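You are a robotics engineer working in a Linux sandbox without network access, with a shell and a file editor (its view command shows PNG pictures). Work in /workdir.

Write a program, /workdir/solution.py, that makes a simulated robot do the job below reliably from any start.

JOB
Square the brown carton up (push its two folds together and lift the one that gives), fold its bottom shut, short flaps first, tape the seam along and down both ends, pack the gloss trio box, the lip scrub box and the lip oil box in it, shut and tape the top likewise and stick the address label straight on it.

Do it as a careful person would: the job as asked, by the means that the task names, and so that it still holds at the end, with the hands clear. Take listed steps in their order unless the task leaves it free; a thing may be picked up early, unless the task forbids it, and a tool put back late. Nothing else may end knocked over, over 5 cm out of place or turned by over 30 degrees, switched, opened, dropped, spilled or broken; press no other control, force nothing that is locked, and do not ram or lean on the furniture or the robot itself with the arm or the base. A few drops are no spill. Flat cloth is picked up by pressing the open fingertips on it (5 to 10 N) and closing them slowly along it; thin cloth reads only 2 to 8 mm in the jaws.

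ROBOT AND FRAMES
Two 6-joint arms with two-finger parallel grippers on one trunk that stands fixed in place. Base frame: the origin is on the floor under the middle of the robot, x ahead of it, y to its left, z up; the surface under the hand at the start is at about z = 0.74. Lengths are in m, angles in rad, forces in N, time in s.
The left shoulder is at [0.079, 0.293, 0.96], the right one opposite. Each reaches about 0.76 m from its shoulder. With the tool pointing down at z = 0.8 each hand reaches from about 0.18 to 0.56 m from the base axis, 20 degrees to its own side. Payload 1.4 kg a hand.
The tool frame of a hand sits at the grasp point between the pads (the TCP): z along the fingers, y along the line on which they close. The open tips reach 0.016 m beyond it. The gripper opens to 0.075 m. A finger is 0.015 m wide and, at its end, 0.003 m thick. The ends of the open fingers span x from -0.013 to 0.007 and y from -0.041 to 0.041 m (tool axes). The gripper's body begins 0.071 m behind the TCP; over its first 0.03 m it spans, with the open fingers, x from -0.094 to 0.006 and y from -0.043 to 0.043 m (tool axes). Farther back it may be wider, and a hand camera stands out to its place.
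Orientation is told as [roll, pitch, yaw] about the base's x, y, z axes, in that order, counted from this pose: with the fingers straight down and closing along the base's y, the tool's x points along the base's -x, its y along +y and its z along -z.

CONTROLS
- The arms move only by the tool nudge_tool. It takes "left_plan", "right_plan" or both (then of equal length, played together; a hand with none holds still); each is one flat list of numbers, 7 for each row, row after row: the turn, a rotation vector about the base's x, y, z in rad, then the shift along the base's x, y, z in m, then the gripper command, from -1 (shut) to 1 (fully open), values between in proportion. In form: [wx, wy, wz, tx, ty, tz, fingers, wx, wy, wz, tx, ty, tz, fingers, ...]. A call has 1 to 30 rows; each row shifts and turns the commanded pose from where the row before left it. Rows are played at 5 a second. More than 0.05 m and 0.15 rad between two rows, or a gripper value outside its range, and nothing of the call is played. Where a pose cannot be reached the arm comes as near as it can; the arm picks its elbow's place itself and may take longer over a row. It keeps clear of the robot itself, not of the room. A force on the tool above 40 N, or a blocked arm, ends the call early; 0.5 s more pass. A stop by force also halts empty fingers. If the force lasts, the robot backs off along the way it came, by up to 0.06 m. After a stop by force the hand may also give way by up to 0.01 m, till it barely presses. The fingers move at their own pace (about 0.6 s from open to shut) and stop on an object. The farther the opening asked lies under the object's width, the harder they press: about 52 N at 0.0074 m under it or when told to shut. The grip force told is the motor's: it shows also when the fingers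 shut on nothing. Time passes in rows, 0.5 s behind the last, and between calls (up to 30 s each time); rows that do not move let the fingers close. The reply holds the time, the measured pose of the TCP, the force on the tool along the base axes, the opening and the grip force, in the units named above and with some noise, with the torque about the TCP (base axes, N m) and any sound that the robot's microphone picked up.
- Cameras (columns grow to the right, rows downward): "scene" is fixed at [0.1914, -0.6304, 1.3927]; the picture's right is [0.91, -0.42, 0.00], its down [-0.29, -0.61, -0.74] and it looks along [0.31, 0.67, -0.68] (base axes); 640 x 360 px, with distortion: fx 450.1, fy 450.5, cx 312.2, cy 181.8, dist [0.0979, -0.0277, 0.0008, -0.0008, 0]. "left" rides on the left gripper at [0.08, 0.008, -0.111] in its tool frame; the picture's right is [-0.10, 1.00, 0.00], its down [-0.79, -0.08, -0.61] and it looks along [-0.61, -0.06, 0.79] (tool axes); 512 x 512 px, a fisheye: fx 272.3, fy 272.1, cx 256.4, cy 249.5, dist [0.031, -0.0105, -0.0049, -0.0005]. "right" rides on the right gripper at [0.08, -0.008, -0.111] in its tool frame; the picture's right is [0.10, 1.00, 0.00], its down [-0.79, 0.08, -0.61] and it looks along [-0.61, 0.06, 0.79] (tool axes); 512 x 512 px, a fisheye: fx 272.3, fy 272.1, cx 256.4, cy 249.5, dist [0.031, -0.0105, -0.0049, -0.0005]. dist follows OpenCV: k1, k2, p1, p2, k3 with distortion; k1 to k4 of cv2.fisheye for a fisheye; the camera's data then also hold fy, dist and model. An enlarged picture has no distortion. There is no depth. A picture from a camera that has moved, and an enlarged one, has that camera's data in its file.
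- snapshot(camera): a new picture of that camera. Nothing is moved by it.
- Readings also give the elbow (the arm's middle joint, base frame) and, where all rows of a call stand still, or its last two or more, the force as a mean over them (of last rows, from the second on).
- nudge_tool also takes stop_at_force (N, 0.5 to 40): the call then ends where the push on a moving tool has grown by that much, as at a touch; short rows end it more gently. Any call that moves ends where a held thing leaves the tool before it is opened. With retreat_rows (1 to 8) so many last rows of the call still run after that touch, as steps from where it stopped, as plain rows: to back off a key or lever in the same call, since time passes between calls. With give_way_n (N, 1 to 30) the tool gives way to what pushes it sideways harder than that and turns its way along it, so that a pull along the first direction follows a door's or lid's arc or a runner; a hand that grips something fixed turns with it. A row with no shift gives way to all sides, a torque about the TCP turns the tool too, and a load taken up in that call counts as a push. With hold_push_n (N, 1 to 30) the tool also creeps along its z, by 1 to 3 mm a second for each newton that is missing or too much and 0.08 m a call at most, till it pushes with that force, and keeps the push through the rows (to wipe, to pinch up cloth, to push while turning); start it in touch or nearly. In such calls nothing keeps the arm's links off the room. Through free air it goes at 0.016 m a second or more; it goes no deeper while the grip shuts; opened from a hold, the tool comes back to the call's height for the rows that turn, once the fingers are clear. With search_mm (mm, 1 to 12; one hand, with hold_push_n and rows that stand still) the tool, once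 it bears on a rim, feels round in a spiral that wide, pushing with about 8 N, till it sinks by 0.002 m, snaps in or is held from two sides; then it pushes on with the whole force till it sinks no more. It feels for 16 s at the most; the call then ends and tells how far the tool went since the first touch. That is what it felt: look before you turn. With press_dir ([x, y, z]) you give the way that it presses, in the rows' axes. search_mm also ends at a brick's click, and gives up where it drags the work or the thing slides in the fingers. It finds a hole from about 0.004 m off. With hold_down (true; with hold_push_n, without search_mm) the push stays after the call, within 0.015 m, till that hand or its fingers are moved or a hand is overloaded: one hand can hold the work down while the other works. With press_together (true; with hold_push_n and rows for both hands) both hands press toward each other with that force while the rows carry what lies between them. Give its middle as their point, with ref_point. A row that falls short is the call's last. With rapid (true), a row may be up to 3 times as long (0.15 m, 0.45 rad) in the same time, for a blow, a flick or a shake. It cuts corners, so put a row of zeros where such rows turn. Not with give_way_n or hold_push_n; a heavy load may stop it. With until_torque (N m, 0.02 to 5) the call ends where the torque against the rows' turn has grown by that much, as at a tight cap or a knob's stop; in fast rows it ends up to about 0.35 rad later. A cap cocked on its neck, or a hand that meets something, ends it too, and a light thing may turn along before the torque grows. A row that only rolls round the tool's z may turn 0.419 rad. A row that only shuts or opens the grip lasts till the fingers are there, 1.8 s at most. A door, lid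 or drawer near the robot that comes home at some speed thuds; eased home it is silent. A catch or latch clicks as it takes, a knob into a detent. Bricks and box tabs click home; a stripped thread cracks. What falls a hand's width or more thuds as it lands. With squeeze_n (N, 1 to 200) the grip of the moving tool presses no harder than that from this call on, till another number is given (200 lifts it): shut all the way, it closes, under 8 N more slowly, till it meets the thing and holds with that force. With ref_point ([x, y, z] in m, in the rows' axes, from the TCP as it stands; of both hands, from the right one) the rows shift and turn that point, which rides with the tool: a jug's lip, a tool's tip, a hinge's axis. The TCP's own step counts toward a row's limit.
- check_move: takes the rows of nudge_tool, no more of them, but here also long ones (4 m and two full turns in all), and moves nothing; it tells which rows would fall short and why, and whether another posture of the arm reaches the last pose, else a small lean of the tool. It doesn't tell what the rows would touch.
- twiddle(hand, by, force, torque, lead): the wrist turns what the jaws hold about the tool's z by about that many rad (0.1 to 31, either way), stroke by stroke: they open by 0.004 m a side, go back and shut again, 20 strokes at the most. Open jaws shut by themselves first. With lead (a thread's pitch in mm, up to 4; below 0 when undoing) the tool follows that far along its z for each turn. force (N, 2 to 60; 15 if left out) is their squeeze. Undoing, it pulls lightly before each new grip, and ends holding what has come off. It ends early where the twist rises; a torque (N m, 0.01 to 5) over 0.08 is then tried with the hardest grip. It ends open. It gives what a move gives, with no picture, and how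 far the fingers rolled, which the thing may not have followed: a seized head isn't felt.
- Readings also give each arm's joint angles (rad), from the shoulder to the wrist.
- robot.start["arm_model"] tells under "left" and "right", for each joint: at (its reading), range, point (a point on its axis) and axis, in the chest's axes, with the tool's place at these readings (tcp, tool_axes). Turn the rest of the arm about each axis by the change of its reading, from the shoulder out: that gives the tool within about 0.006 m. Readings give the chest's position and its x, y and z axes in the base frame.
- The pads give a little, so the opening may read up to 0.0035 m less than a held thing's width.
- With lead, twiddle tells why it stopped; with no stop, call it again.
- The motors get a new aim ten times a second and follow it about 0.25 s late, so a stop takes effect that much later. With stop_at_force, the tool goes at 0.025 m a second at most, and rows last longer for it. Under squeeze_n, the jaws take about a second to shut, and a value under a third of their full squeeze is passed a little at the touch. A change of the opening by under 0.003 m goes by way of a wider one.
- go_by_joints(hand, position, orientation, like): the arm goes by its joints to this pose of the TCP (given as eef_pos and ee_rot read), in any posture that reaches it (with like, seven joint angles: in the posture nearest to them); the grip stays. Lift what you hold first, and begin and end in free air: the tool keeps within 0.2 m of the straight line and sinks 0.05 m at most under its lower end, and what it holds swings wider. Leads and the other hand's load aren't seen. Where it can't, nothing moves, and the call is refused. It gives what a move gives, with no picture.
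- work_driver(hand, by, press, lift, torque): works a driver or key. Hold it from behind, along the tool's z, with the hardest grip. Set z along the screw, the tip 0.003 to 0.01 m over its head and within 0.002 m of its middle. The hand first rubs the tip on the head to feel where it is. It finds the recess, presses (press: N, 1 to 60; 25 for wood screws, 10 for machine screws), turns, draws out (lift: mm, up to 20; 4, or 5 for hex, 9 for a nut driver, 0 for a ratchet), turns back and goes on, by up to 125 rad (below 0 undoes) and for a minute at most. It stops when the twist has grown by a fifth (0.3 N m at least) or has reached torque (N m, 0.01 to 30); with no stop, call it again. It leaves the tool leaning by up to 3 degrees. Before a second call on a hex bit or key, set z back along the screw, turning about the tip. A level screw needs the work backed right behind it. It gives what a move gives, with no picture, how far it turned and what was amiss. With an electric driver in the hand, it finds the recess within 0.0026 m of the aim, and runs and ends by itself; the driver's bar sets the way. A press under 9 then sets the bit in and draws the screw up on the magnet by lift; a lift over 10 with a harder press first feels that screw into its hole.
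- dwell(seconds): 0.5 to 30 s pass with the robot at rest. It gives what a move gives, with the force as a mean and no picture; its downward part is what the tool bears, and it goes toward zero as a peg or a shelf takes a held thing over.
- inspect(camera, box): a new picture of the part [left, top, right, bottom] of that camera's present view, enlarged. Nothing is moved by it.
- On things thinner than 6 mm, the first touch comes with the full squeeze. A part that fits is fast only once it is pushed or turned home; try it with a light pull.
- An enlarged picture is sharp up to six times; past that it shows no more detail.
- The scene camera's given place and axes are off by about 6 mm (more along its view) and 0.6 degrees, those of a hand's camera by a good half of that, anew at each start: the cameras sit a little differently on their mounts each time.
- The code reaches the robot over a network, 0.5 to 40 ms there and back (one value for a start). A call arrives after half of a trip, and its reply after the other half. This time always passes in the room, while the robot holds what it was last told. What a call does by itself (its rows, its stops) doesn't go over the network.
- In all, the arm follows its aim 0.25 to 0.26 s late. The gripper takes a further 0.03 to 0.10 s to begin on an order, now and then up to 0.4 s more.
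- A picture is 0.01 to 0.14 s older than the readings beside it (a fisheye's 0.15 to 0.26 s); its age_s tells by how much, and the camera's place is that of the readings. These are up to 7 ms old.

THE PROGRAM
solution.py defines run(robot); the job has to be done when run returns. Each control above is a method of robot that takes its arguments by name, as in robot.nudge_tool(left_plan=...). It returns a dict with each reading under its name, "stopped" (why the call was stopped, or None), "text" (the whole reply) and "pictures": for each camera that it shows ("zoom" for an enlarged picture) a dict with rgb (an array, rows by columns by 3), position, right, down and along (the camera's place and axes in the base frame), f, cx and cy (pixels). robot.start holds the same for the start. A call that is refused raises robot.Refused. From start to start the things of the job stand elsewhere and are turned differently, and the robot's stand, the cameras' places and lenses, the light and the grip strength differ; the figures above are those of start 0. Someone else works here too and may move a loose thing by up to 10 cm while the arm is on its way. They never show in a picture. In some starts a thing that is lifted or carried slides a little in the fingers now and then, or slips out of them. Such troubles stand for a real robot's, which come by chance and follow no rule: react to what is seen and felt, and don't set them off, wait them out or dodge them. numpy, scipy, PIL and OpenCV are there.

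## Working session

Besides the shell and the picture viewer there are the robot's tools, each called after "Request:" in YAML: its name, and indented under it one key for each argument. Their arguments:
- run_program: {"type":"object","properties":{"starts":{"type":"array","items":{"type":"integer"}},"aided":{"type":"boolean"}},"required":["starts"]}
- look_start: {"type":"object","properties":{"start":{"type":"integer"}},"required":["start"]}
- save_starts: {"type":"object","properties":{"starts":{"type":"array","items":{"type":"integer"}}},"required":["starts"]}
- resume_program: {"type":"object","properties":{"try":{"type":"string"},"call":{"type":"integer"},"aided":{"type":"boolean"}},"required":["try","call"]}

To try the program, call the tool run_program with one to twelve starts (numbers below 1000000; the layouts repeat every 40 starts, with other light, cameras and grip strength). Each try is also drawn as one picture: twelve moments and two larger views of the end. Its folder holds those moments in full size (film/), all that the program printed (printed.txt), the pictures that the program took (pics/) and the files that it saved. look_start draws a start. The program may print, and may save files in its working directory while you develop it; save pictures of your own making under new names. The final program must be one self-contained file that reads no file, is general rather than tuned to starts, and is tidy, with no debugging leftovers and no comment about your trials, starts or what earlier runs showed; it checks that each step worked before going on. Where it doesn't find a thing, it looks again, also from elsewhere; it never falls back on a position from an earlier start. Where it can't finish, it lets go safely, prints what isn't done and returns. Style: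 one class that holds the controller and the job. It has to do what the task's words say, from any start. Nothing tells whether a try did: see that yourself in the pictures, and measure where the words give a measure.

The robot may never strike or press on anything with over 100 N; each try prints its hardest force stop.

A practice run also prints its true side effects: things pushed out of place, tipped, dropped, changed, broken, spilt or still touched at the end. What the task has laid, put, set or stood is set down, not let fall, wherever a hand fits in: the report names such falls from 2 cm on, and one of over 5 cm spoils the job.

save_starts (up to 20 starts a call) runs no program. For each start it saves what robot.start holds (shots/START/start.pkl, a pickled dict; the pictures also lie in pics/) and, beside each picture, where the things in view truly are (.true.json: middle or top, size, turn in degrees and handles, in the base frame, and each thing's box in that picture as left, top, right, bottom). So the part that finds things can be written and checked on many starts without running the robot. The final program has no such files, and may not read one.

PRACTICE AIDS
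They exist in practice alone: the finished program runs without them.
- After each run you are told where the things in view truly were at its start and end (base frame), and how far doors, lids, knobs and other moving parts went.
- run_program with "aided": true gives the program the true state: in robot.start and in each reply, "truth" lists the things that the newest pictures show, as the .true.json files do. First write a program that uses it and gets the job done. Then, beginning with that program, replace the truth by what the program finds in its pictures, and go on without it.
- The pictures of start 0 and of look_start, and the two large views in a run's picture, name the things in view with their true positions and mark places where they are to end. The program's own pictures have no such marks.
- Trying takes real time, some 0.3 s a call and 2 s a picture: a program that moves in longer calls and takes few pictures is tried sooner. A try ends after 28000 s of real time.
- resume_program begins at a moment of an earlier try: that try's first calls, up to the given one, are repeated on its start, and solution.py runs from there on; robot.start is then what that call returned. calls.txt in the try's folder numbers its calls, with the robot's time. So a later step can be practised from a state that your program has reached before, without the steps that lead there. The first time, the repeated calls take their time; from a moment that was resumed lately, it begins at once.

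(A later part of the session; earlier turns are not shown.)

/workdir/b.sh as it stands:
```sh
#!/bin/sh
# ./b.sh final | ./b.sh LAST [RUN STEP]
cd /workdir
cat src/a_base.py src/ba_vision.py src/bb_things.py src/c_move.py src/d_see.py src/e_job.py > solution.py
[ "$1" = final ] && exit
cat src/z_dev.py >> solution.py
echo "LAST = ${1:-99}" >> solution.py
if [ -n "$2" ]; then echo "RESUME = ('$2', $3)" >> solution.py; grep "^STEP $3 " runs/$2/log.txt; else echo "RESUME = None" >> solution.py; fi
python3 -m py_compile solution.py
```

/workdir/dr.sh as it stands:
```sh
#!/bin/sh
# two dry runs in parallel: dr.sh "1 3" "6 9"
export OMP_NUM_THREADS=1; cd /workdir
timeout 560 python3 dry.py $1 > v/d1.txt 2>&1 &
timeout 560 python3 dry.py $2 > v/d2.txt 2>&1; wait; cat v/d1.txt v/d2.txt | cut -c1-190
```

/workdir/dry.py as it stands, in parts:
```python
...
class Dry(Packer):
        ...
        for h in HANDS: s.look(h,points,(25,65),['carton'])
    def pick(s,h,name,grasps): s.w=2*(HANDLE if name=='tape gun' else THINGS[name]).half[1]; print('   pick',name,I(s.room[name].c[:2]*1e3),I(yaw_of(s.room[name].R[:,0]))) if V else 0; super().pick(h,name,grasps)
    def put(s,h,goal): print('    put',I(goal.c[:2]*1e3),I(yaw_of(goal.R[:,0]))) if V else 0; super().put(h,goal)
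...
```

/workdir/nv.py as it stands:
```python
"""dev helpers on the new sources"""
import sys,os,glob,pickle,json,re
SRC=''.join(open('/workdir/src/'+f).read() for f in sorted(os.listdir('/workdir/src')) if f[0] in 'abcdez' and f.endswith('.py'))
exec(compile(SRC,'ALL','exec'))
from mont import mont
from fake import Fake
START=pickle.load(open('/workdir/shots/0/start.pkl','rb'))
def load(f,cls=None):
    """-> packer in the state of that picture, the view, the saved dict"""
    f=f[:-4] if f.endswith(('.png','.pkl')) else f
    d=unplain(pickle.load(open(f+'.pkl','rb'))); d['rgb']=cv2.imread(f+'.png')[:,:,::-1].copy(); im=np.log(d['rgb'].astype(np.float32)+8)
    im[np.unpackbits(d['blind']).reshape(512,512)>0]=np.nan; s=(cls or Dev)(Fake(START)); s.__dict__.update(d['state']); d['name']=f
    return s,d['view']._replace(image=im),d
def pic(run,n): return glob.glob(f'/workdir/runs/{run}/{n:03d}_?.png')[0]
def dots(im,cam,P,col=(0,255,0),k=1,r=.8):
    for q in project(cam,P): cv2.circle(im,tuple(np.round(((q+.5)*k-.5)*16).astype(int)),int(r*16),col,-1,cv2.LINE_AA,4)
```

```bash
cd /workdir; sed -i 's/def pick(s,h,name,grasps):/def pick(s,h,name,grasps,*g):/; s/super().pick(h,name,grasps)/super().pick(h,name,grasps,*g)/' dry.py; ./dr.sh "16" "33"; ./b.sh 99
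```

```text
== layout 16
   spots {'squar': '45,-14', 'short': '44,-1', 'long ': '47,-4', 'packi': '43,6'}
   slide flat carton 515,-211 -114 -> 450,-140 ['-16,0/38/0', '16,0/10/0'] {}
      roll 0.43 5 (40, 1, 15) (33, -1, 45)
   sim 1126 calls 457
== layout 33
   spots {'squar': '41,-14', 'short': '39,-1', 'long ': '42,-4', 'packi': '39,0'}
   slide flat carton 563,-230 -69 -> 410,-140 ['-16,0/25/45', '16,0/25/0'] {}
   sim 1116 calls 457
```

Request:
run_program:
  starts: [42,45,54,62,51,47]
  aided: true

```text
start 42: the program ran to its end; ended at 1915 s after 942 calls; force stops 1, the hardest at 40 N; side effects: parcel label is still touched; parcel label does not stay where it was left; picture: runs/052_start42/film.png
truly, at the start (base frame, m): gloss trio box middle [0.502, 0.077, 0.753], turned -14.0 degrees; brown carton inside top [0.423, -0.163, 0.823], turned -111.0 degrees; lip scrub box middle [0.272, 0.04, 0.76], turned -80.0 degrees; lip oil box middle [0.38, 0.081, 0.756], turned -100.0 degrees; address label middle [0.539, 0.219, 0.815], turned -78.0 degrees; brown carton back bottom flap middle [0.322, -0.296, 0.751], turned to 0.0 degrees (shut 90.0, open 0.0); brown carton front bottom flap middle [0.379, -0.146, 0.742], turned to 0.0 degrees (shut 90.0, open 0.0); brown carton right bottom flap middle [0.315, -0.325, 0.745], turned to -0.0 degrees (shut 90.0, open 0.0); brown carton left bottom flap middle [0.394, -0.12, 0.748], turned to 0.0 degrees (shut 90.0, open 0.0); brown carton back wall middle [0.407, -0.328, 0.751], turned to 178.0 degrees (shut 90.0, open 0.0); brown carton right wall middle [0.396, -0.357, 0.745], turned to 2.0 degrees (shut 90.0, open 0.0); brown carton left wall middle [0.475, -0.151,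 0.748], turned to 2.0 degrees (shut 90.0, open 0.0); brown carton back top flap middle [0.492, -0.361, 0.751], turned to 0.0 degrees (shut 90.0, open 0.0); brown carton right top flap middle [0.478, -0.388, 0.745], turned to -0.0 degrees (shut 90.0, open 0.0); brown carton front top flap middle [0.55, -0.212, 0.742], turned to 0.0 degrees (shut 90.0, open 0.0); brown carton left top flap middle [0.557, -0.183, 0.748], turned to 0.0 degrees (shut 90.0, open 0.0)
truly, at the end (base frame, m): brown carton middle [0.391, -0.115, 0.792], turned 149.0 degrees; address label middle [0.308, 0.313, 0.946], turned 90.0 degrees; brown carton right top flap middle [0.371, -0.007, 0.839], turned to 89.7 degrees (shut 90.0, open 0.0); brown carton right wall middle [0.336, 0.014, 0.792], turned to 88.7 degrees (shut 90.0, open 0.0); red tape gun middle [0.447, -0.564, 0.769], turned -7.0 degrees; label feeder middle [0.565, 0.224, 0.777], turned -78.0 degrees; brown carton back top flap middle [0.451, -0.008, 0.843], turned to 90.0 degrees (shut 90.0, open 0.0); brown carton back wall middle [0.472, 0.027, 0.793], turned to 91.3 degrees (shut 90.0, open 0.0); brown carton front top flap middle [0.412, -0.08, 0.843], turned to 90.0 degrees (shut 90.0, open 0.0); brown carton left top flap middle [0.492, -0.081, 0.839], turned to 89.7 degrees (shut 90.0, open 0.0); brown carton left wall middle [0.528, -0.101, 0.792], turned to 88.7 degrees (shut 90.0, open 0.0)
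truly, parts that move: brown carton back bottom flap turns from 90 (shut) to 0 (open) degrees: 0 at the start, -11.8 to 90.3 on the way, 89.9 at the end; brown carton front bottom flap turns from 90 (shut) to 0 (open) degrees: 0 at the start, -1.5 to 90.3 on the way, 89.9 at the end; brown carton right bottom flap turns from 90 (shut) to 0 (open) degrees: -0 at the start, -0 to 144.4 on the way, 89.7 at the end; brown carton left bottom flap turns from 90 (shut) to 0 (open) degrees: 0 at the start, 0 to 141.9 on the way, 89.7 at the end; brown carton back wall turns from 90 (shut) to 0 (open) degrees: 178 at the start, 48.3 to 178 on the way, 91.3 at the end; brown carton right wall turns from 90 (shut) to 0 (open) degrees: 2 at the start, 2 to 131.7 on the way, 88.7 at the end; brown carton left wall turns from 90 (shut) to 0 (open) degrees: 2 at the start, 2 to 131.7 on the way, 88.7 at the end; brown carton back top flap turns from 90 (shut) to 0 (open) degrees: 0 at the start, -1.3 to 90.3 on the way, 90 at the end
Trying to pack the lip scrub box: a move was stopped (stopped in row 10 (left hand): the held thing left the tool; the commanded pose is now the measured one).
Trying to fold the top's long flaps: the long flaps spring back too far.
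Trying to stick the label on: a move was stopped (stopped in row 1 (left hand): the force on the tool passed its limit at 40 N (the readings are from after the stop); the commanded pose is now the measured one).
Trying to stick the label on: the label feeder is not seen clearly.
Trying to stick the label on: the left hand finds no room for its work.
Not done: stick the label on

start 45: the program ran to its end; ended at 1930 s after 852 calls; force stops 0; side effects: none; picture: runs/052_start45/film.png
truly, at the start (base frame, m): gloss trio box middle [0.425, 0.046, 0.753], turned -35.0 degrees; brown carton inside top [0.413, -0.134, 0.823], turned -98.0 degrees; lip scrub box middle [0.273, 0.024, 0.76], turned 167.0 degrees; lip oil box middle [0.445, 0.183, 0.756], turned 49.0 degrees; address label middle [0.593, 0.163, 0.815], turned -66.0 degrees; brown carton front bottom flap middle [0.366, -0.127, 0.742], turned to 0.0 degrees (shut 90.0, open 0.0); brown carton left bottom flap middle [0.375, -0.098, 0.748], turned to 0.0 degrees (shut 90.0, open 0.0); brown carton back bottom flap middle [0.343, -0.285, 0.751], turned to 0.0 degrees (shut 90.0, open 0.0); brown carton right bottom flap middle [0.343, -0.316, 0.745], turned to -0.0 degrees (shut 90.0, open 0.0); brown carton left wall middle [0.461, -0.111, 0.748], turned to 2.0 degrees (shut 90.0, open 0.0); brown carton back wall middle [0.434, -0.299, 0.751], turned to 178.0 degrees (shut 90.0, open 0.0); brown carton right wall middle [0.43, -0.329, 0.745], turned to 2.0 degrees (shut 90.0, open 0.0); label feeder middle [0.617, 0.174, 0.777], turned -66.0 degrees; brown carton left top flap middle [0.548, -0.123, 0.748], turned to 0.0 degrees (shut 90.0, open 0.0); brown carton front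 top flap middle [0.547, -0.153, 0.742], turned to 0.0 degrees (shut 90.0, open 0.0); brown carton back top flap middle [0.524, -0.312, 0.751], turned to 0.0 degrees (shut 90.0, open 0.0)
truly, at the end (base frame, m): brown carton middle [0.393, -0.181, 0.792], turned 146.0 degrees; address label middle [0.455, -0.078, 0.845], turned -124.0 degrees; red tape gun middle [0.435, -0.471, 0.769], turned 2.0 degrees; brown carton front top flap middle [0.415, -0.147, 0.843], turned to 90.0 degrees (shut 90.0, open 0.0); label feeder middle [0.617, 0.174, 0.777], turned -66.0 degrees; brown carton right top flap middle [0.378, -0.073, 0.839], turned to 90.0 degrees (shut 90.0, open 0.0); brown carton left top flap middle [0.497, -0.152, 0.839], turned to 90.0 degrees (shut 90.0, open 0.0); brown carton right wall middle [0.344, -0.051, 0.792], turned to 89.5 degrees (shut 90.0, open 0.0); brown carton back top flap middle [0.46, -0.078, 0.843], turned to 90.3 degrees (shut 90.0, open 0.0); brown carton back wall middle [0.482, -0.044, 0.792], turned to 90.5 degrees (shut 90.0, open 0.0); brown carton left wall middle [0.531, -0.175, 0.792], turned to 89.5 degrees (shut 90.0, open 0.0)
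truly, parts that move: brown carton front bottom flap turns from 90 (shut) to 0 (open) degrees: 0 at the start, -0.1 to 90.3 on the way, 90 at the end; brown carton left bottom flap turns from 90 (shut) to 0 (open) degrees: 0 at the start, 0 to 140.7 on the way, 89.7 at the end; brown carton back bottom flap turns from 90 (shut) to 0 (open) degrees: 0 at the start, -3.2 to 90.3 on the way, 90 at the end; brown carton right bottom flap turns from 90 (shut) to 0 (open) degrees: -0 at the start, -0 to 139.3 on the way, 89.7 at the end; brown carton left wall turns from 90 (shut) to 0 (open) degrees: 2 at the start, 2 to 134.6 on the way, 89.5 at the end; brown carton back wall turns from 90 (shut) to 0 (open) degrees: 178 at the start, 45.4 to 178 on the way, 90.5 at the end; brown carton right wall turns from 90 (shut) to 0 (open) degrees: 2 at the start, 2 to 134.6 on the way, 89.5 at the end; brown carton left top flap turns from 90 (shut) to 0 (open) degrees: 0 at the start, -0.9 to 135.4 on the way, 90 at the end
Trying to fold the bottom's short flaps: the short flaps do not stay down.
Trying to fold the bottom's long flaps: the long flaps spring back too far.
Trying to fold the top's long flaps: the long flaps spring back too far.

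start 54: the program ran to its end; ended at 523 s after 242 calls; force stops 0; side effects: none; picture: runs/052_start54/film.png
truly, at the start (base frame, m): gloss trio box middle [0.375, 0.044, 0.753], turned 27.0 degrees; brown carton inside top [0.484, -0.18, 0.823], turned -121.0 degrees; lip scrub box middle [0.483, 0.262, 0.76], turned 103.0 degrees; lip oil box middle [0.364, 0.238, 0.756], turned -40.0 degrees; address label middle [0.628, 0.11, 0.815], turned -95.0 degrees; brown carton back bottom flap middle [0.362, -0.294, 0.751], turned to 0.0 degrees (shut 90.0, open 0.0); brown carton front bottom flap middle [0.444, -0.156, 0.742], turned to 0.0 degrees (shut 90.0, open 0.0); brown carton right bottom flap middle [0.351, -0.322, 0.745], turned to -0.0 degrees (shut 90.0, open 0.0); brown carton left bottom flap middle [0.462, -0.132, 0.748], turned to 0.0 degrees (shut 90.0, open 0.0); brown carton back wall middle [0.441, -0.34, 0.751], turned to 178.0 degrees (shut 90.0, open 0.0); brown carton left wall middle [0.538, -0.176, 0.748], turned to 2.0 degrees (shut 90.0, open 0.0); brown carton back top flap middle [0.52, -0.386, 0.751], turned to 0.0 degrees (shut 90.0, open 0.0); brown carton front top flap middle [0.601, -0.249, 0.742], turned to 0.0 degrees (shut 90.0, open 0.0); brown carton left top flap middle [0.613, -0.221, 0.748], turned to 0.0 degrees (shut 90.0, open 0.0); label feeder middle [0.654, 0.108, 0.777], turned -95.0 degrees
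truly, at the end (base frame, m): brown carton middle [0.417, 0.01, 0.742], turned -99.0 degrees; gloss trio box middle [0.377, 0.344, 0.753], turned 8.0 degrees; lip scrub box middle [0.483, 0.262, 0.76], turned 103.0 degrees; lip oil box middle [0.364, 0.238, 0.756], turned -40.0 degrees; address label middle [0.628, 0.11, 0.815], turned -95.0 degrees; brown carton left bottom flap middle [0.346, 0.119, 0.823], turned to 0.3 degrees (shut 90.0, open 0.0); brown carton left wall middle [0.432, 0.105, 0.823], turned to 79.0 degrees (shut 90.0, open 0.0); brown carton back bottom flap middle [0.322, -0.006, 0.902], turned to 0.1 degrees (shut 90.0, open 0.0); brown carton back wall middle [0.412, -0.02, 0.903], turned to 101.0 degrees (shut 90.0, open 0.0); brown carton left top flap middle [0.519, 0.09, 0.823], turned to 0.5 degrees (shut 90.0, open 0.0); brown carton right bottom flap middle [0.31, -0.101, 0.822], turned to 1.0 degrees (shut 90.0, open 0.0); brown carton right wall middle [0.396, -0.116, 0.822], turned to 79.0 degrees (shut 90.0, open 0.0); brown carton front bottom flap middle [0.327, 0.024, 0.742], turned to 0.8 degrees (shut 90.0, open 0.0); red tape gun middle [0.475, -0.589, 0.769], turned 10.0 degrees; brown carton back top flap middle [0.502, -0.035, 0.903], turned to 0.0 degrees (shut 90.0, open 0.0); brown carton right top flap middle [0.483, -0.13, 0.822], turned to -0.0 degrees (shut 90.0, open 0.0)
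truly, parts that move: brown carton back bottom flap turns from 90 (shut) to 0 (open) degrees: 0 at the start, 0 to 0.1 on the way, 0.1 at the end; brown carton front bottom flap turns from 90 (shut) to 0 (open) degrees: 0 at the start, 0 to 1 on the way, 0.8 at the end; brown carton right bottom flap turns from 90 (shut) to 0 (open) degrees: -0 at the start, -0 to 1 on the way, 1 at the end; brown carton left bottom flap turns from 90 (shut) to 0 (open) degrees: 0 at the start, 0 to 0.3 on the way, 0.3 at the end; brown carton back wall turns from 90 (shut) to 0 (open) degrees: 178 at the start, 46.5 to 178 on the way, 101 at the end; brown carton left wall turns from 90 (shut) to 0 (open) degrees: 2 at the start, 2 to 133.5 on the way, 79 at the end; brown carton back top flap turns from 90 (shut) to 0 (open) degrees: 0 at the start, 0 to 0 on the way, 0 at the end; brown carton front top flap turns from 90 (shut) to 0 (open) degrees: 0 at the start, 0 to 1.5 on the way, 1.1 at the end
Trying to stand the carton bottom up: the carton does not stand up.
Trying to stand the carton bottom up: the carton does not stand up.
Trying to stand the carton bottom up: the carton does not stand up.
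Not done: stand the carton bottom up; fold the bottom's short flaps; fold the bottom's long flaps; tape the bottom; turn the carton over; pack the gloss trio box; pack the lip scrub box; pack the lip oil box; fold the top's short flaps; fold the top's long flaps; tape the top; put the tape gun back; stick the label on

start 62: the program crashed; ended at 953 s after 450 calls; force stops 0; side effects: tape gun is still touched; picture: runs/052_start62/film.png
truly, at the start (base frame, m): gloss trio box middle [0.311, 0.195, 0.753], turned 74.0 degrees; brown carton inside top [0.426, -0.024, 0.823], turned -103.0 degrees; lip scrub box middle [0.453, 0.29, 0.76], turned 32.0 degrees; lip oil box middle [0.478, 0.195, 0.756], turned -178.0 degrees; address label middle [0.643, 0.223, 0.815], turned -94.0 degrees; brown carton front bottom flap middle [0.381, -0.014, 0.742], turned to 0.0 degrees (shut 90.0, open 0.0); brown carton left bottom flap middle [0.391, 0.015, 0.748], turned to 0.0 degrees (shut 90.0, open 0.0); brown carton back bottom flap middle [0.345, -0.17, 0.751], turned to 0.0 degrees (shut 90.0, open 0.0); brown carton right bottom flap middle [0.342, -0.2, 0.745], turned to -0.0 degrees (shut 90.0, open 0.0); brown carton left wall middle [0.477, -0.005, 0.748], turned to 2.0 degrees (shut 90.0, open 0.0); brown carton back wall middle [0.434, -0.19, 0.751], turned to 178.0 degrees (shut 90.0, open 0.0); brown carton right wall middle [0.427, -0.22, 0.745], turned to 2.0 degrees (shut 90.0, open 0.0); brown carton left top flap middle [0.562, -0.025, 0.748], turned to 0.0 degrees (shut 90.0, open 0.0); brown carton front top flap middle [0.559, -0.055, 0.742], turned to 0.0 degrees (shut 90.0, open 0.0); brown carton back top flap middle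 [0.523, -0.211, 0.751], turned to 0.0 degrees (shut 90.0, open 0.0); brown carton right top flap middle [0.512, -0.239, 0.745], turned to -0.0 degrees (shut 90.0, open 0.0)
truly, at the end (base frame, m): brown carton middle [0.377, -0.118, 0.871], turned -14.0 degrees; gloss trio box middle [0.339, 0.259, 0.753], turned 172.0 degrees; brown carton inside top [0.397, -0.039, 0.916], turned -14.0 degrees; lip scrub box middle [0.453, 0.29, 0.76], turned 32.0 degrees; lip oil box middle [0.341, 0.356, 0.756], turned -168.0 degrees; address label middle [0.643, 0.223, 0.815], turned -94.0 degrees; red tape gun middle [0.464, -0.657, 1.109], turned 30.0 degrees; brown carton back wall middle [0.422, 0.039, 0.871], turned to 92.2 degrees (shut 90.0, open 0.0); brown carton back bottom flap middle [0.413, 0.0, 0.922], turned to 90.3 degrees (shut 90.0, open 0.0); brown carton left bottom flap middle [0.33, -0.023, 0.918], turned to 90.0 degrees (shut 90.0, open 0.0); brown carton left wall middle [0.291, -0.012, 0.871], turned to 87.8 degrees (shut 90.0, open 0.0); brown carton back top flap middle [0.422, 0.038, 0.78], turned to 1.5 degrees (shut 90.0, open 0.0); brown carton left top flap middle [0.291, -0.012, 0.784], turned to -0.0 degrees (shut 90.0, open 0.0); brown carton front bottom flap middle [0.387, -0.078, 0.922], turned to 90.2 degrees (shut 90.0, open 0.0); brown carton right bottom flap middle [0.469, -0.055, 0.918], turned to 90.0 degrees (shut 90.0, open 0.0); pink t-shirt middle [0.484, -0.916, 0.781]
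truly, parts that move: brown carton front bottom flap turns from 90 (shut) to 0 (open) degrees: 0 at the start, -2 to 90.3 on the way, 90.2 at the end; brown carton left bottom flap turns from 90 (shut) to 0 (open) degrees: 0 at the start, 0 to 138.7 on the way, 90 at the end; brown carton back bottom flap turns from 90 (shut) to 0 (open) degrees: 0 at the start, -12.2 to 90.3 on the way, 90.3 at the end; brown carton right bottom flap turns from 90 (shut) to 0 (open) degrees: -0 at the start, -0 to 145.2 on the way, 90 at the end; brown carton left wall turns from 90 (shut) to 0 (open) degrees: 2 at the start, 2 to 132.1 on the way, 87.8 at the end; brown carton back wall turns from 90 (shut) to 0 (open) degrees: 178 at the start, 47.9 to 178 on the way, 92.2 at the end; brown carton right wall turns from 90 (shut) to 0 (open) degrees: 2 at the start, 2 to 132.1 on the way, 87.8 at the end; brown carton left top flap turns from 90 (shut) to 0 (open) degrees: 0 at the start, 0 to 0 on the way, -0 at the end
Trying to fold the bottom's long flaps: the long flaps spring back too far.
Trying to tape the bottom: a move was stopped (stopped in row 4 (right hand): the held thing left the tool; the commanded pose is now the measured one).
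Trying to tape the bottom: the seam's far end is not found.
Traceback (most recent call last):
  File "solution.py", line 2028, in run
    try: s.work()
         ~~~~~~^^
  File "solution.py", line 1865, in work
    while steps and self.attempt(*steps[0]):
                    ~~~~~~~~~~~~^^^^^^^^^^^
  File "solution.py", line 2019, in attempt
    r = super().attempt(name, logged)
  File "solution.py", line 1853, in attempt
    step()
    ~~~~^^
  File "solution.py", line 2017, in logged
    try: step()
         ~~~~^^
  File "solution.py", line 1718, in tape
    self.take_gun()
    ~~~~~~~~~~~~~^^
  File "solution.py", line 1614, in take_gun
    gun, root = self.locate('tape gun', 'right'), ARMS['right'].root
                ~~~~~~~~~~~^^^^^^^^^^^^^^^^^^^^^
  File "solution.py", line 1118, in locate
    moved_by = self.recognize(name, [self.look(h, corners(self.room[name]), ignore=[name]) for h in hands])
                                                          ~~~~~~~~~^^^^^^
KeyError: 'tape gun'

start 51: the program ran to its end; ended at 591 s after 266 calls; force stops 0; side effects: none; picture: runs/052_start51/film.png
truly, at the start (base frame, m): gloss trio box middle [0.366, -0.014, 0.753], turned -43.0 degrees; brown carton inside top [0.431, -0.224, 0.823], turned -119.0 degrees; lip scrub box middle [0.389, 0.259, 0.76], turned 33.0 degrees; lip oil box middle [0.551, 0.024, 0.756], turned 43.0 degrees; address label middle [0.634, 0.184, 0.815], turned -109.0 degrees; brown carton left bottom flap middle [0.408, -0.177, 0.748], turned to 0.0 degrees (shut 90.0, open 0.0); brown carton front bottom flap middle [0.39, -0.201, 0.742], turned to 0.0 degrees (shut 90.0, open 0.0); brown carton back bottom flap middle [0.313, -0.342, 0.751], turned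 to 0.0 degrees (shut 90.0, open 0.0); brown carton right bottom flap middle [0.302, -0.37, 0.745], turned to -0.0 degrees (shut 90.0, open 0.0); brown carton left wall middle [0.484, -0.219, 0.748], turned to 2.0 degrees (shut 90.0, open 0.0); brown carton back wall middle [0.393, -0.385, 0.751], turned to 178.0 degrees (shut 90.0, open 0.0); brown carton right wall middle [0.379, -0.412, 0.745], turned to 2.0 degrees (shut 90.0, open 0.0); brown carton left top flap middle [0.561, -0.261, 0.748], turned to 0.0 degrees (shut 90.0, open 0.0); brown carton front top flap middle [0.55, -0.289, 0.742], turned to 0.0 degrees (shut 90.0, open 0.0); brown carton back top flap middle [0.473, -0.429, 0.751], turned to 0.0 degrees (shut 90.0, open 0.0); brown carton right top flap middle [0.456, -0.454, 0.745], turned to -0.0 degrees (shut 90.0, open 0.0)
truly, at the end (base frame, m): brown carton middle [0.355, 0.033, 0.742], turned -59.0 degrees; gloss trio box middle [0.333, 0.341, 0.753], turned 9.0 degrees; lip scrub box middle [0.389, 0.259, 0.76], turned 33.0 degrees; lip oil box middle [0.289, 0.22, 0.756], turned -64.0 degrees; address label middle [0.634, 0.184, 0.815], turned -109.0 degrees; brown carton left top flap middle [0.388, 0.148, 0.818], turned to 1.1 degrees (shut 90.0, open 0.0); brown carton left wall middle [0.313, 0.103, 0.819], turned to 68.0 degrees (shut 90.0, open 0.0); brown carton left bottom flap middle [0.238, 0.058, 0.819], turned to -0.0 degrees (shut 90.0, open 0.0); brown carton back top flap middle [0.465, 0.03, 0.894], turned to -0.1 degrees (shut 90.0, open 0.0); brown carton back wall middle [0.386, -0.018, 0.894], turned to 112.0 degrees (shut 90.0, open 0.0); brown carton right bottom flap middle [0.354, -0.132, 0.817], turned to 1.3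 degrees (shut 90.0, open 0.0); brown carton front top flap middle [0.434, 0.081, 0.743], turned to 1.3 degrees (shut 90.0, open 0.0); brown carton back bottom flap middle [0.308, -0.065, 0.894], turned to 0.2 degrees (shut 90.0, open 0.0); red tape gun middle [0.479, -0.56, 0.769], turned -9.0 degrees; brown carton right wall middle [0.429, -0.088, 0.817], turned to 68.0 degrees (shut 90.0, open 0.0); brown carton front bottom flap middle [0.277, -0.014, 0.742], turned to 0.4 degrees (shut 90.0, open 0.0)
truly, parts that move: brown carton left bottom flap turns from 90 (shut) to 0 (open) degrees: 0 at the start, 0 to 0 on the way, -0 at the end; brown carton front bottom flap turns from 90 (shut) to 0 (open) degrees: 0 at the start, 0 to 0.5 on the way, 0.4 at the end; brown carton back bottom flap turns from 90 (shut) to 0 (open) degrees: 0 at the start, 0 to 0.2 on the way, 0.2 at the end; brown carton right bottom flap turns from 90 (shut) to 0 (open) degrees: -0 at the start, -0 to 1.5 on the way, 1.3 at the end; brown carton left wall turns from 90 (shut) to 0 (open) degrees: 2 at the start, 2 to 132.6 on the way, 68 at the end; brown carton back wall turns from 90 (shut) to 0 (open) degrees: 178 at the start, 47.4 to 178 on the way, 112 at the end; brown carton right wall turns from 90 (shut) to 0 (open) degrees: 2 at the start, 2 to 132.6 on the way, 68 at the end; brown carton left top flap turns from 90 (shut) to 0 (open) degrees: 0 at the start, 0 to 1.3 on the way, 1.1 at the end
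Trying to stand the carton bottom up: the carton does not stand up.
Trying to stand the carton bottom up: the carton does not stand up.
Trying to stand the carton bottom up: the hands find no way to turn the carton.
Not done: stand the carton bottom up; fold the bottom's short flaps; fold the bottom's long flaps; tape the bottom; turn the carton over; pack the gloss trio box; pack the lip scrub box; pack the lip oil box; fold the top's short flaps; fold the top's long flaps; tape the top; put the tape gun back; stick the label on

start 47: the program ran to its end; ended at 762 s after 351 calls; force stops 0; side effects: none; picture: runs/052_start47/film.png
truly, at the start (base frame, m): brown carton middle [0.437, -0.111, 0.742], turned -62.0 degrees; gloss trio box middle [0.34, 0.234, 0.753], turned -166.0 degrees; brown carton inside top [0.398, -0.132, 0.823], turned -62.0 degrees; lip scrub box middle [0.363, 0.123, 0.76], turned 21.0 degrees; lip oil box middle [0.479, 0.126, 0.756], turned 138.0 degrees; address label middle [0.59, 0.166, 0.815], turned -86.0 degrees; brown carton left bottom flap middle [0.346, -0.126, 0.748], turned to 0.0 degrees (shut 90.0, open 0.0); brown carton front bottom flap middle [0.357, -0.154, 0.742], turned to 0.0 degrees (shut 90.0, open 0.0); brown carton left wall middle [0.423, -0.085, 0.748], turned to 2.0 degrees (shut 90.0, open 0.0); brown carton back bottom flap middle [0.432, -0.295, 0.751], turned to 0.0 degrees (shut 90.0, open 0.0); brown carton left top flap middle [0.5, -0.044, 0.748], turned to 0.0 degrees (shut 90.0, open 0.0); brown carton front top flap middle [0.518, -0.068, 0.742], turned to 0.0 degrees (shut 90.0, open 0.0); brown carton back wall middle [0.513, -0.252, 0.751], turned to 178.0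 degrees (shut 90.0, open 0.0); label feeder middle [0.616, 0.168, 0.777], turned -86.0 degrees; brown carton back top flap middle [0.593, -0.209, 0.751], turned to 0.0 degrees (shut 90.0, open 0.0)
truly, at the end (base frame, m): brown carton middle [0.384, -0.151, 0.871], turned -20.0 degrees; gloss trio box middle [0.34, 0.234, 0.753], turned -166.0 degrees; brown carton inside top [0.412, -0.074, 0.916], turned -20.0 degrees; lip scrub box middle [0.352, 0.341, 0.76], turned 97.0 degrees; lip oil box middle [0.446, 0.281, 0.756], turned 177.0 degrees; address label middle [0.59, 0.166, 0.815], turned -86.0 degrees; brown carton back bottom flap middle [0.447, 0.0, 0.963], turned to 1.0 degrees (shut 90.0, open 0.0); brown carton front bottom flap middle [0.395, -0.12, 0.947], turned to 52.8 degrees (shut 90.0, open 0.0); brown carton back wall middle [0.447, 0.0, 0.871], turned to 92.4 degrees (shut 90.0, open 0.0); brown carton left bottom flap middle [0.348, -0.052, 0.919], turned to 88.8 degrees (shut 90.0, open 0.0); brown carton left wall middle [0.31, -0.036, 0.871], turned to 87.6 degrees (shut 90.0, open 0.0); red tape gun middle [0.479, -0.538, 0.769], turned 9.0 degrees; brown carton front top flap middle [0.384, -0.151, 0.78], turned to 0.1 degrees (shut 90.0, open 0.0); brown carton right bottom flap middle [0.483, -0.098, 0.921], turned to 86.3 degrees (shut 90.0, open 0.0); brown carton back top flap middle [0.447, 0.001, 0.78], turned to -1.1 degrees (shut 90.0, open 0.0); brown carton left top flap middle [0.311, -0.036, 0.784], turned to 1.0 degrees (shut 90.0, open 0.0)
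truly, parts that move: brown carton left bottom flap turns from 90 (shut) to 0 (open) degrees: 0 at the start, 0 to 141.3 on the way, 88.8 at the end; brown carton front bottom flap turns from 90 (shut) to 0 (open) degrees: 0 at the start, -0.2 to 90.3 on the way, 52.8 at the end; brown carton left wall turns from 90 (shut) to 0 (open) degrees: 2 at the start, 2 to 132.3 on the way, 87.6 at the end; brown carton back bottom flap turns from 90 (shut) to 0 (open) degrees: 0 at the start, -1.5 to 10 on the way, 1 at the end; brown carton left top flap turns from 90 (shut) to 0 (open) degrees: 0 at the start, 0 to 2.7 on the way, 1 at the end; brown carton front top flap turns from 90 (shut) to 0 (open) degrees: 0 at the start, -2.7 to 7.5 on the way, 0.1 at the end; brown carton back wall turns from 90 (shut) to 0 (open) degrees: 178 at the start, 47.7 to 178 on the way, 92.4 at the end; brown carton back top flap turns from 90 (shut) to 0 (open) degrees: 0 at the start, -4.2 to 4.6 on the way, -1.1 at the end
Trying to fold the bottom's long flaps: the long flaps spring back too far.
Trying to fold the bottom's long flaps: the long flaps spring back too far.
Trying to fold the bottom's long flaps: the long flaps spring back too far.
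Not done: fold the bottom's long flaps; tape the bottom; turn the carton over; pack the gloss trio box; pack the lip scrub box; pack the lip oil box; fold the top's short flaps; fold the top's long flaps; tape the top; put the tape gun back; stick the label on
```

```bash
cd /workdir; ls; wc -l src/*; cat b.sh; cat lg.sh; ls runs | tail -20
```

```text
__pycache__
b.sh
cal1.py
dbg.py
dev.py
dr.sh
dry.py
dv.py
e1.py
e10.py
e11.py
e12.py
e13.py
e14.py
e15.py
e16.py
e17.py
e18.py
e2.py
e3.py
e4.py
e5.py
e6.py
e7.py
e8.py
e9.py
ed.py
fake.py
ff.py
fl.py
g1.py
gn.py
ik1.py
ik2.py
lf.py
lg.sh
lib.py
lib2.py
lib3.py
lk.py
maps.py
mk.sh
mont.py
nv.py
old
pics
ro.py
runs
sh.py
shots
solution.py
sq.py
src
src_ctx5
src_ctx6a
src_ctx6b
src_ctx7a
start0
t1.py
t10.py
t11.py
t12.py
t13.py
t14.py
t15.py
t16.py
t17.py
t18.py
t19.py
t2.py
t20.py
t21.py
t22.py
t23.py
t24.py
t3.py
t30.py
t31.py
t32.py
t33.py
t34.py
t35.py
t36.py
t4.py
t40.py
t41.py
t42.py
t43.py
t5.py
t6.py
t6b.py
t7.py
t8.py
t9.py
top.py
v
vis.py
   225 src/a_base.py
   241 src/ba_vision.py
   190 src/bb_things.py
   243 src/c_move.py
   271 src/d_see.py
   703 src/e_job.py
   157 src/z_dev.py
  2030 total
#!/bin/sh
# ./b.sh final | ./b.sh LAST [RUN STEP]
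cd /workdir
cat src/a_base.py src/ba_vision.py src/bb_things.py src/c_move.py src/d_see.py src/e_job.py > solution.py
[ "$1" = final ] && exit
cat src/z_dev.py >> solution.py
echo "LAST = ${1:-99}" >> solution.py
if [ -n "$2" ]; then echo "RESUME = ('$2', $3)" >> solution.py; grep "^STEP $3 " runs/$2/log.txt; else echo "RESUME = None" >> solution.py; fi
python3 -m py_compile solution.py
#!/bin/sh
# lg.sh RUN [from-pattern]: compact log
grep -v "^left_\|^right_\|^time\|^find\|^cal\|^lef$\|^chest\|^{'" runs/$1/log.txt | sed -n "/${2:-STEP 2}/,\$p" | grep -v "recognize.*0\.[3-9][0-9] 0\.[3-9][0-9] moved [0-9] " | sed 's/ the / /g; s/carton true //; s/flaps //; s/STEP \([0-9]*\) .* call/S\1/; s/ real.*//' | cut -c1-${3:-200}
046_start10
046_start20
046_start4
046_start7
047_start0
048_start0
049_start10
049_start11
049_start14
049_start2
049_start22
049_start5
051_start42
051_start50
052_start42
052_start45
052_start47
052_start51
052_start54
052_start62
```

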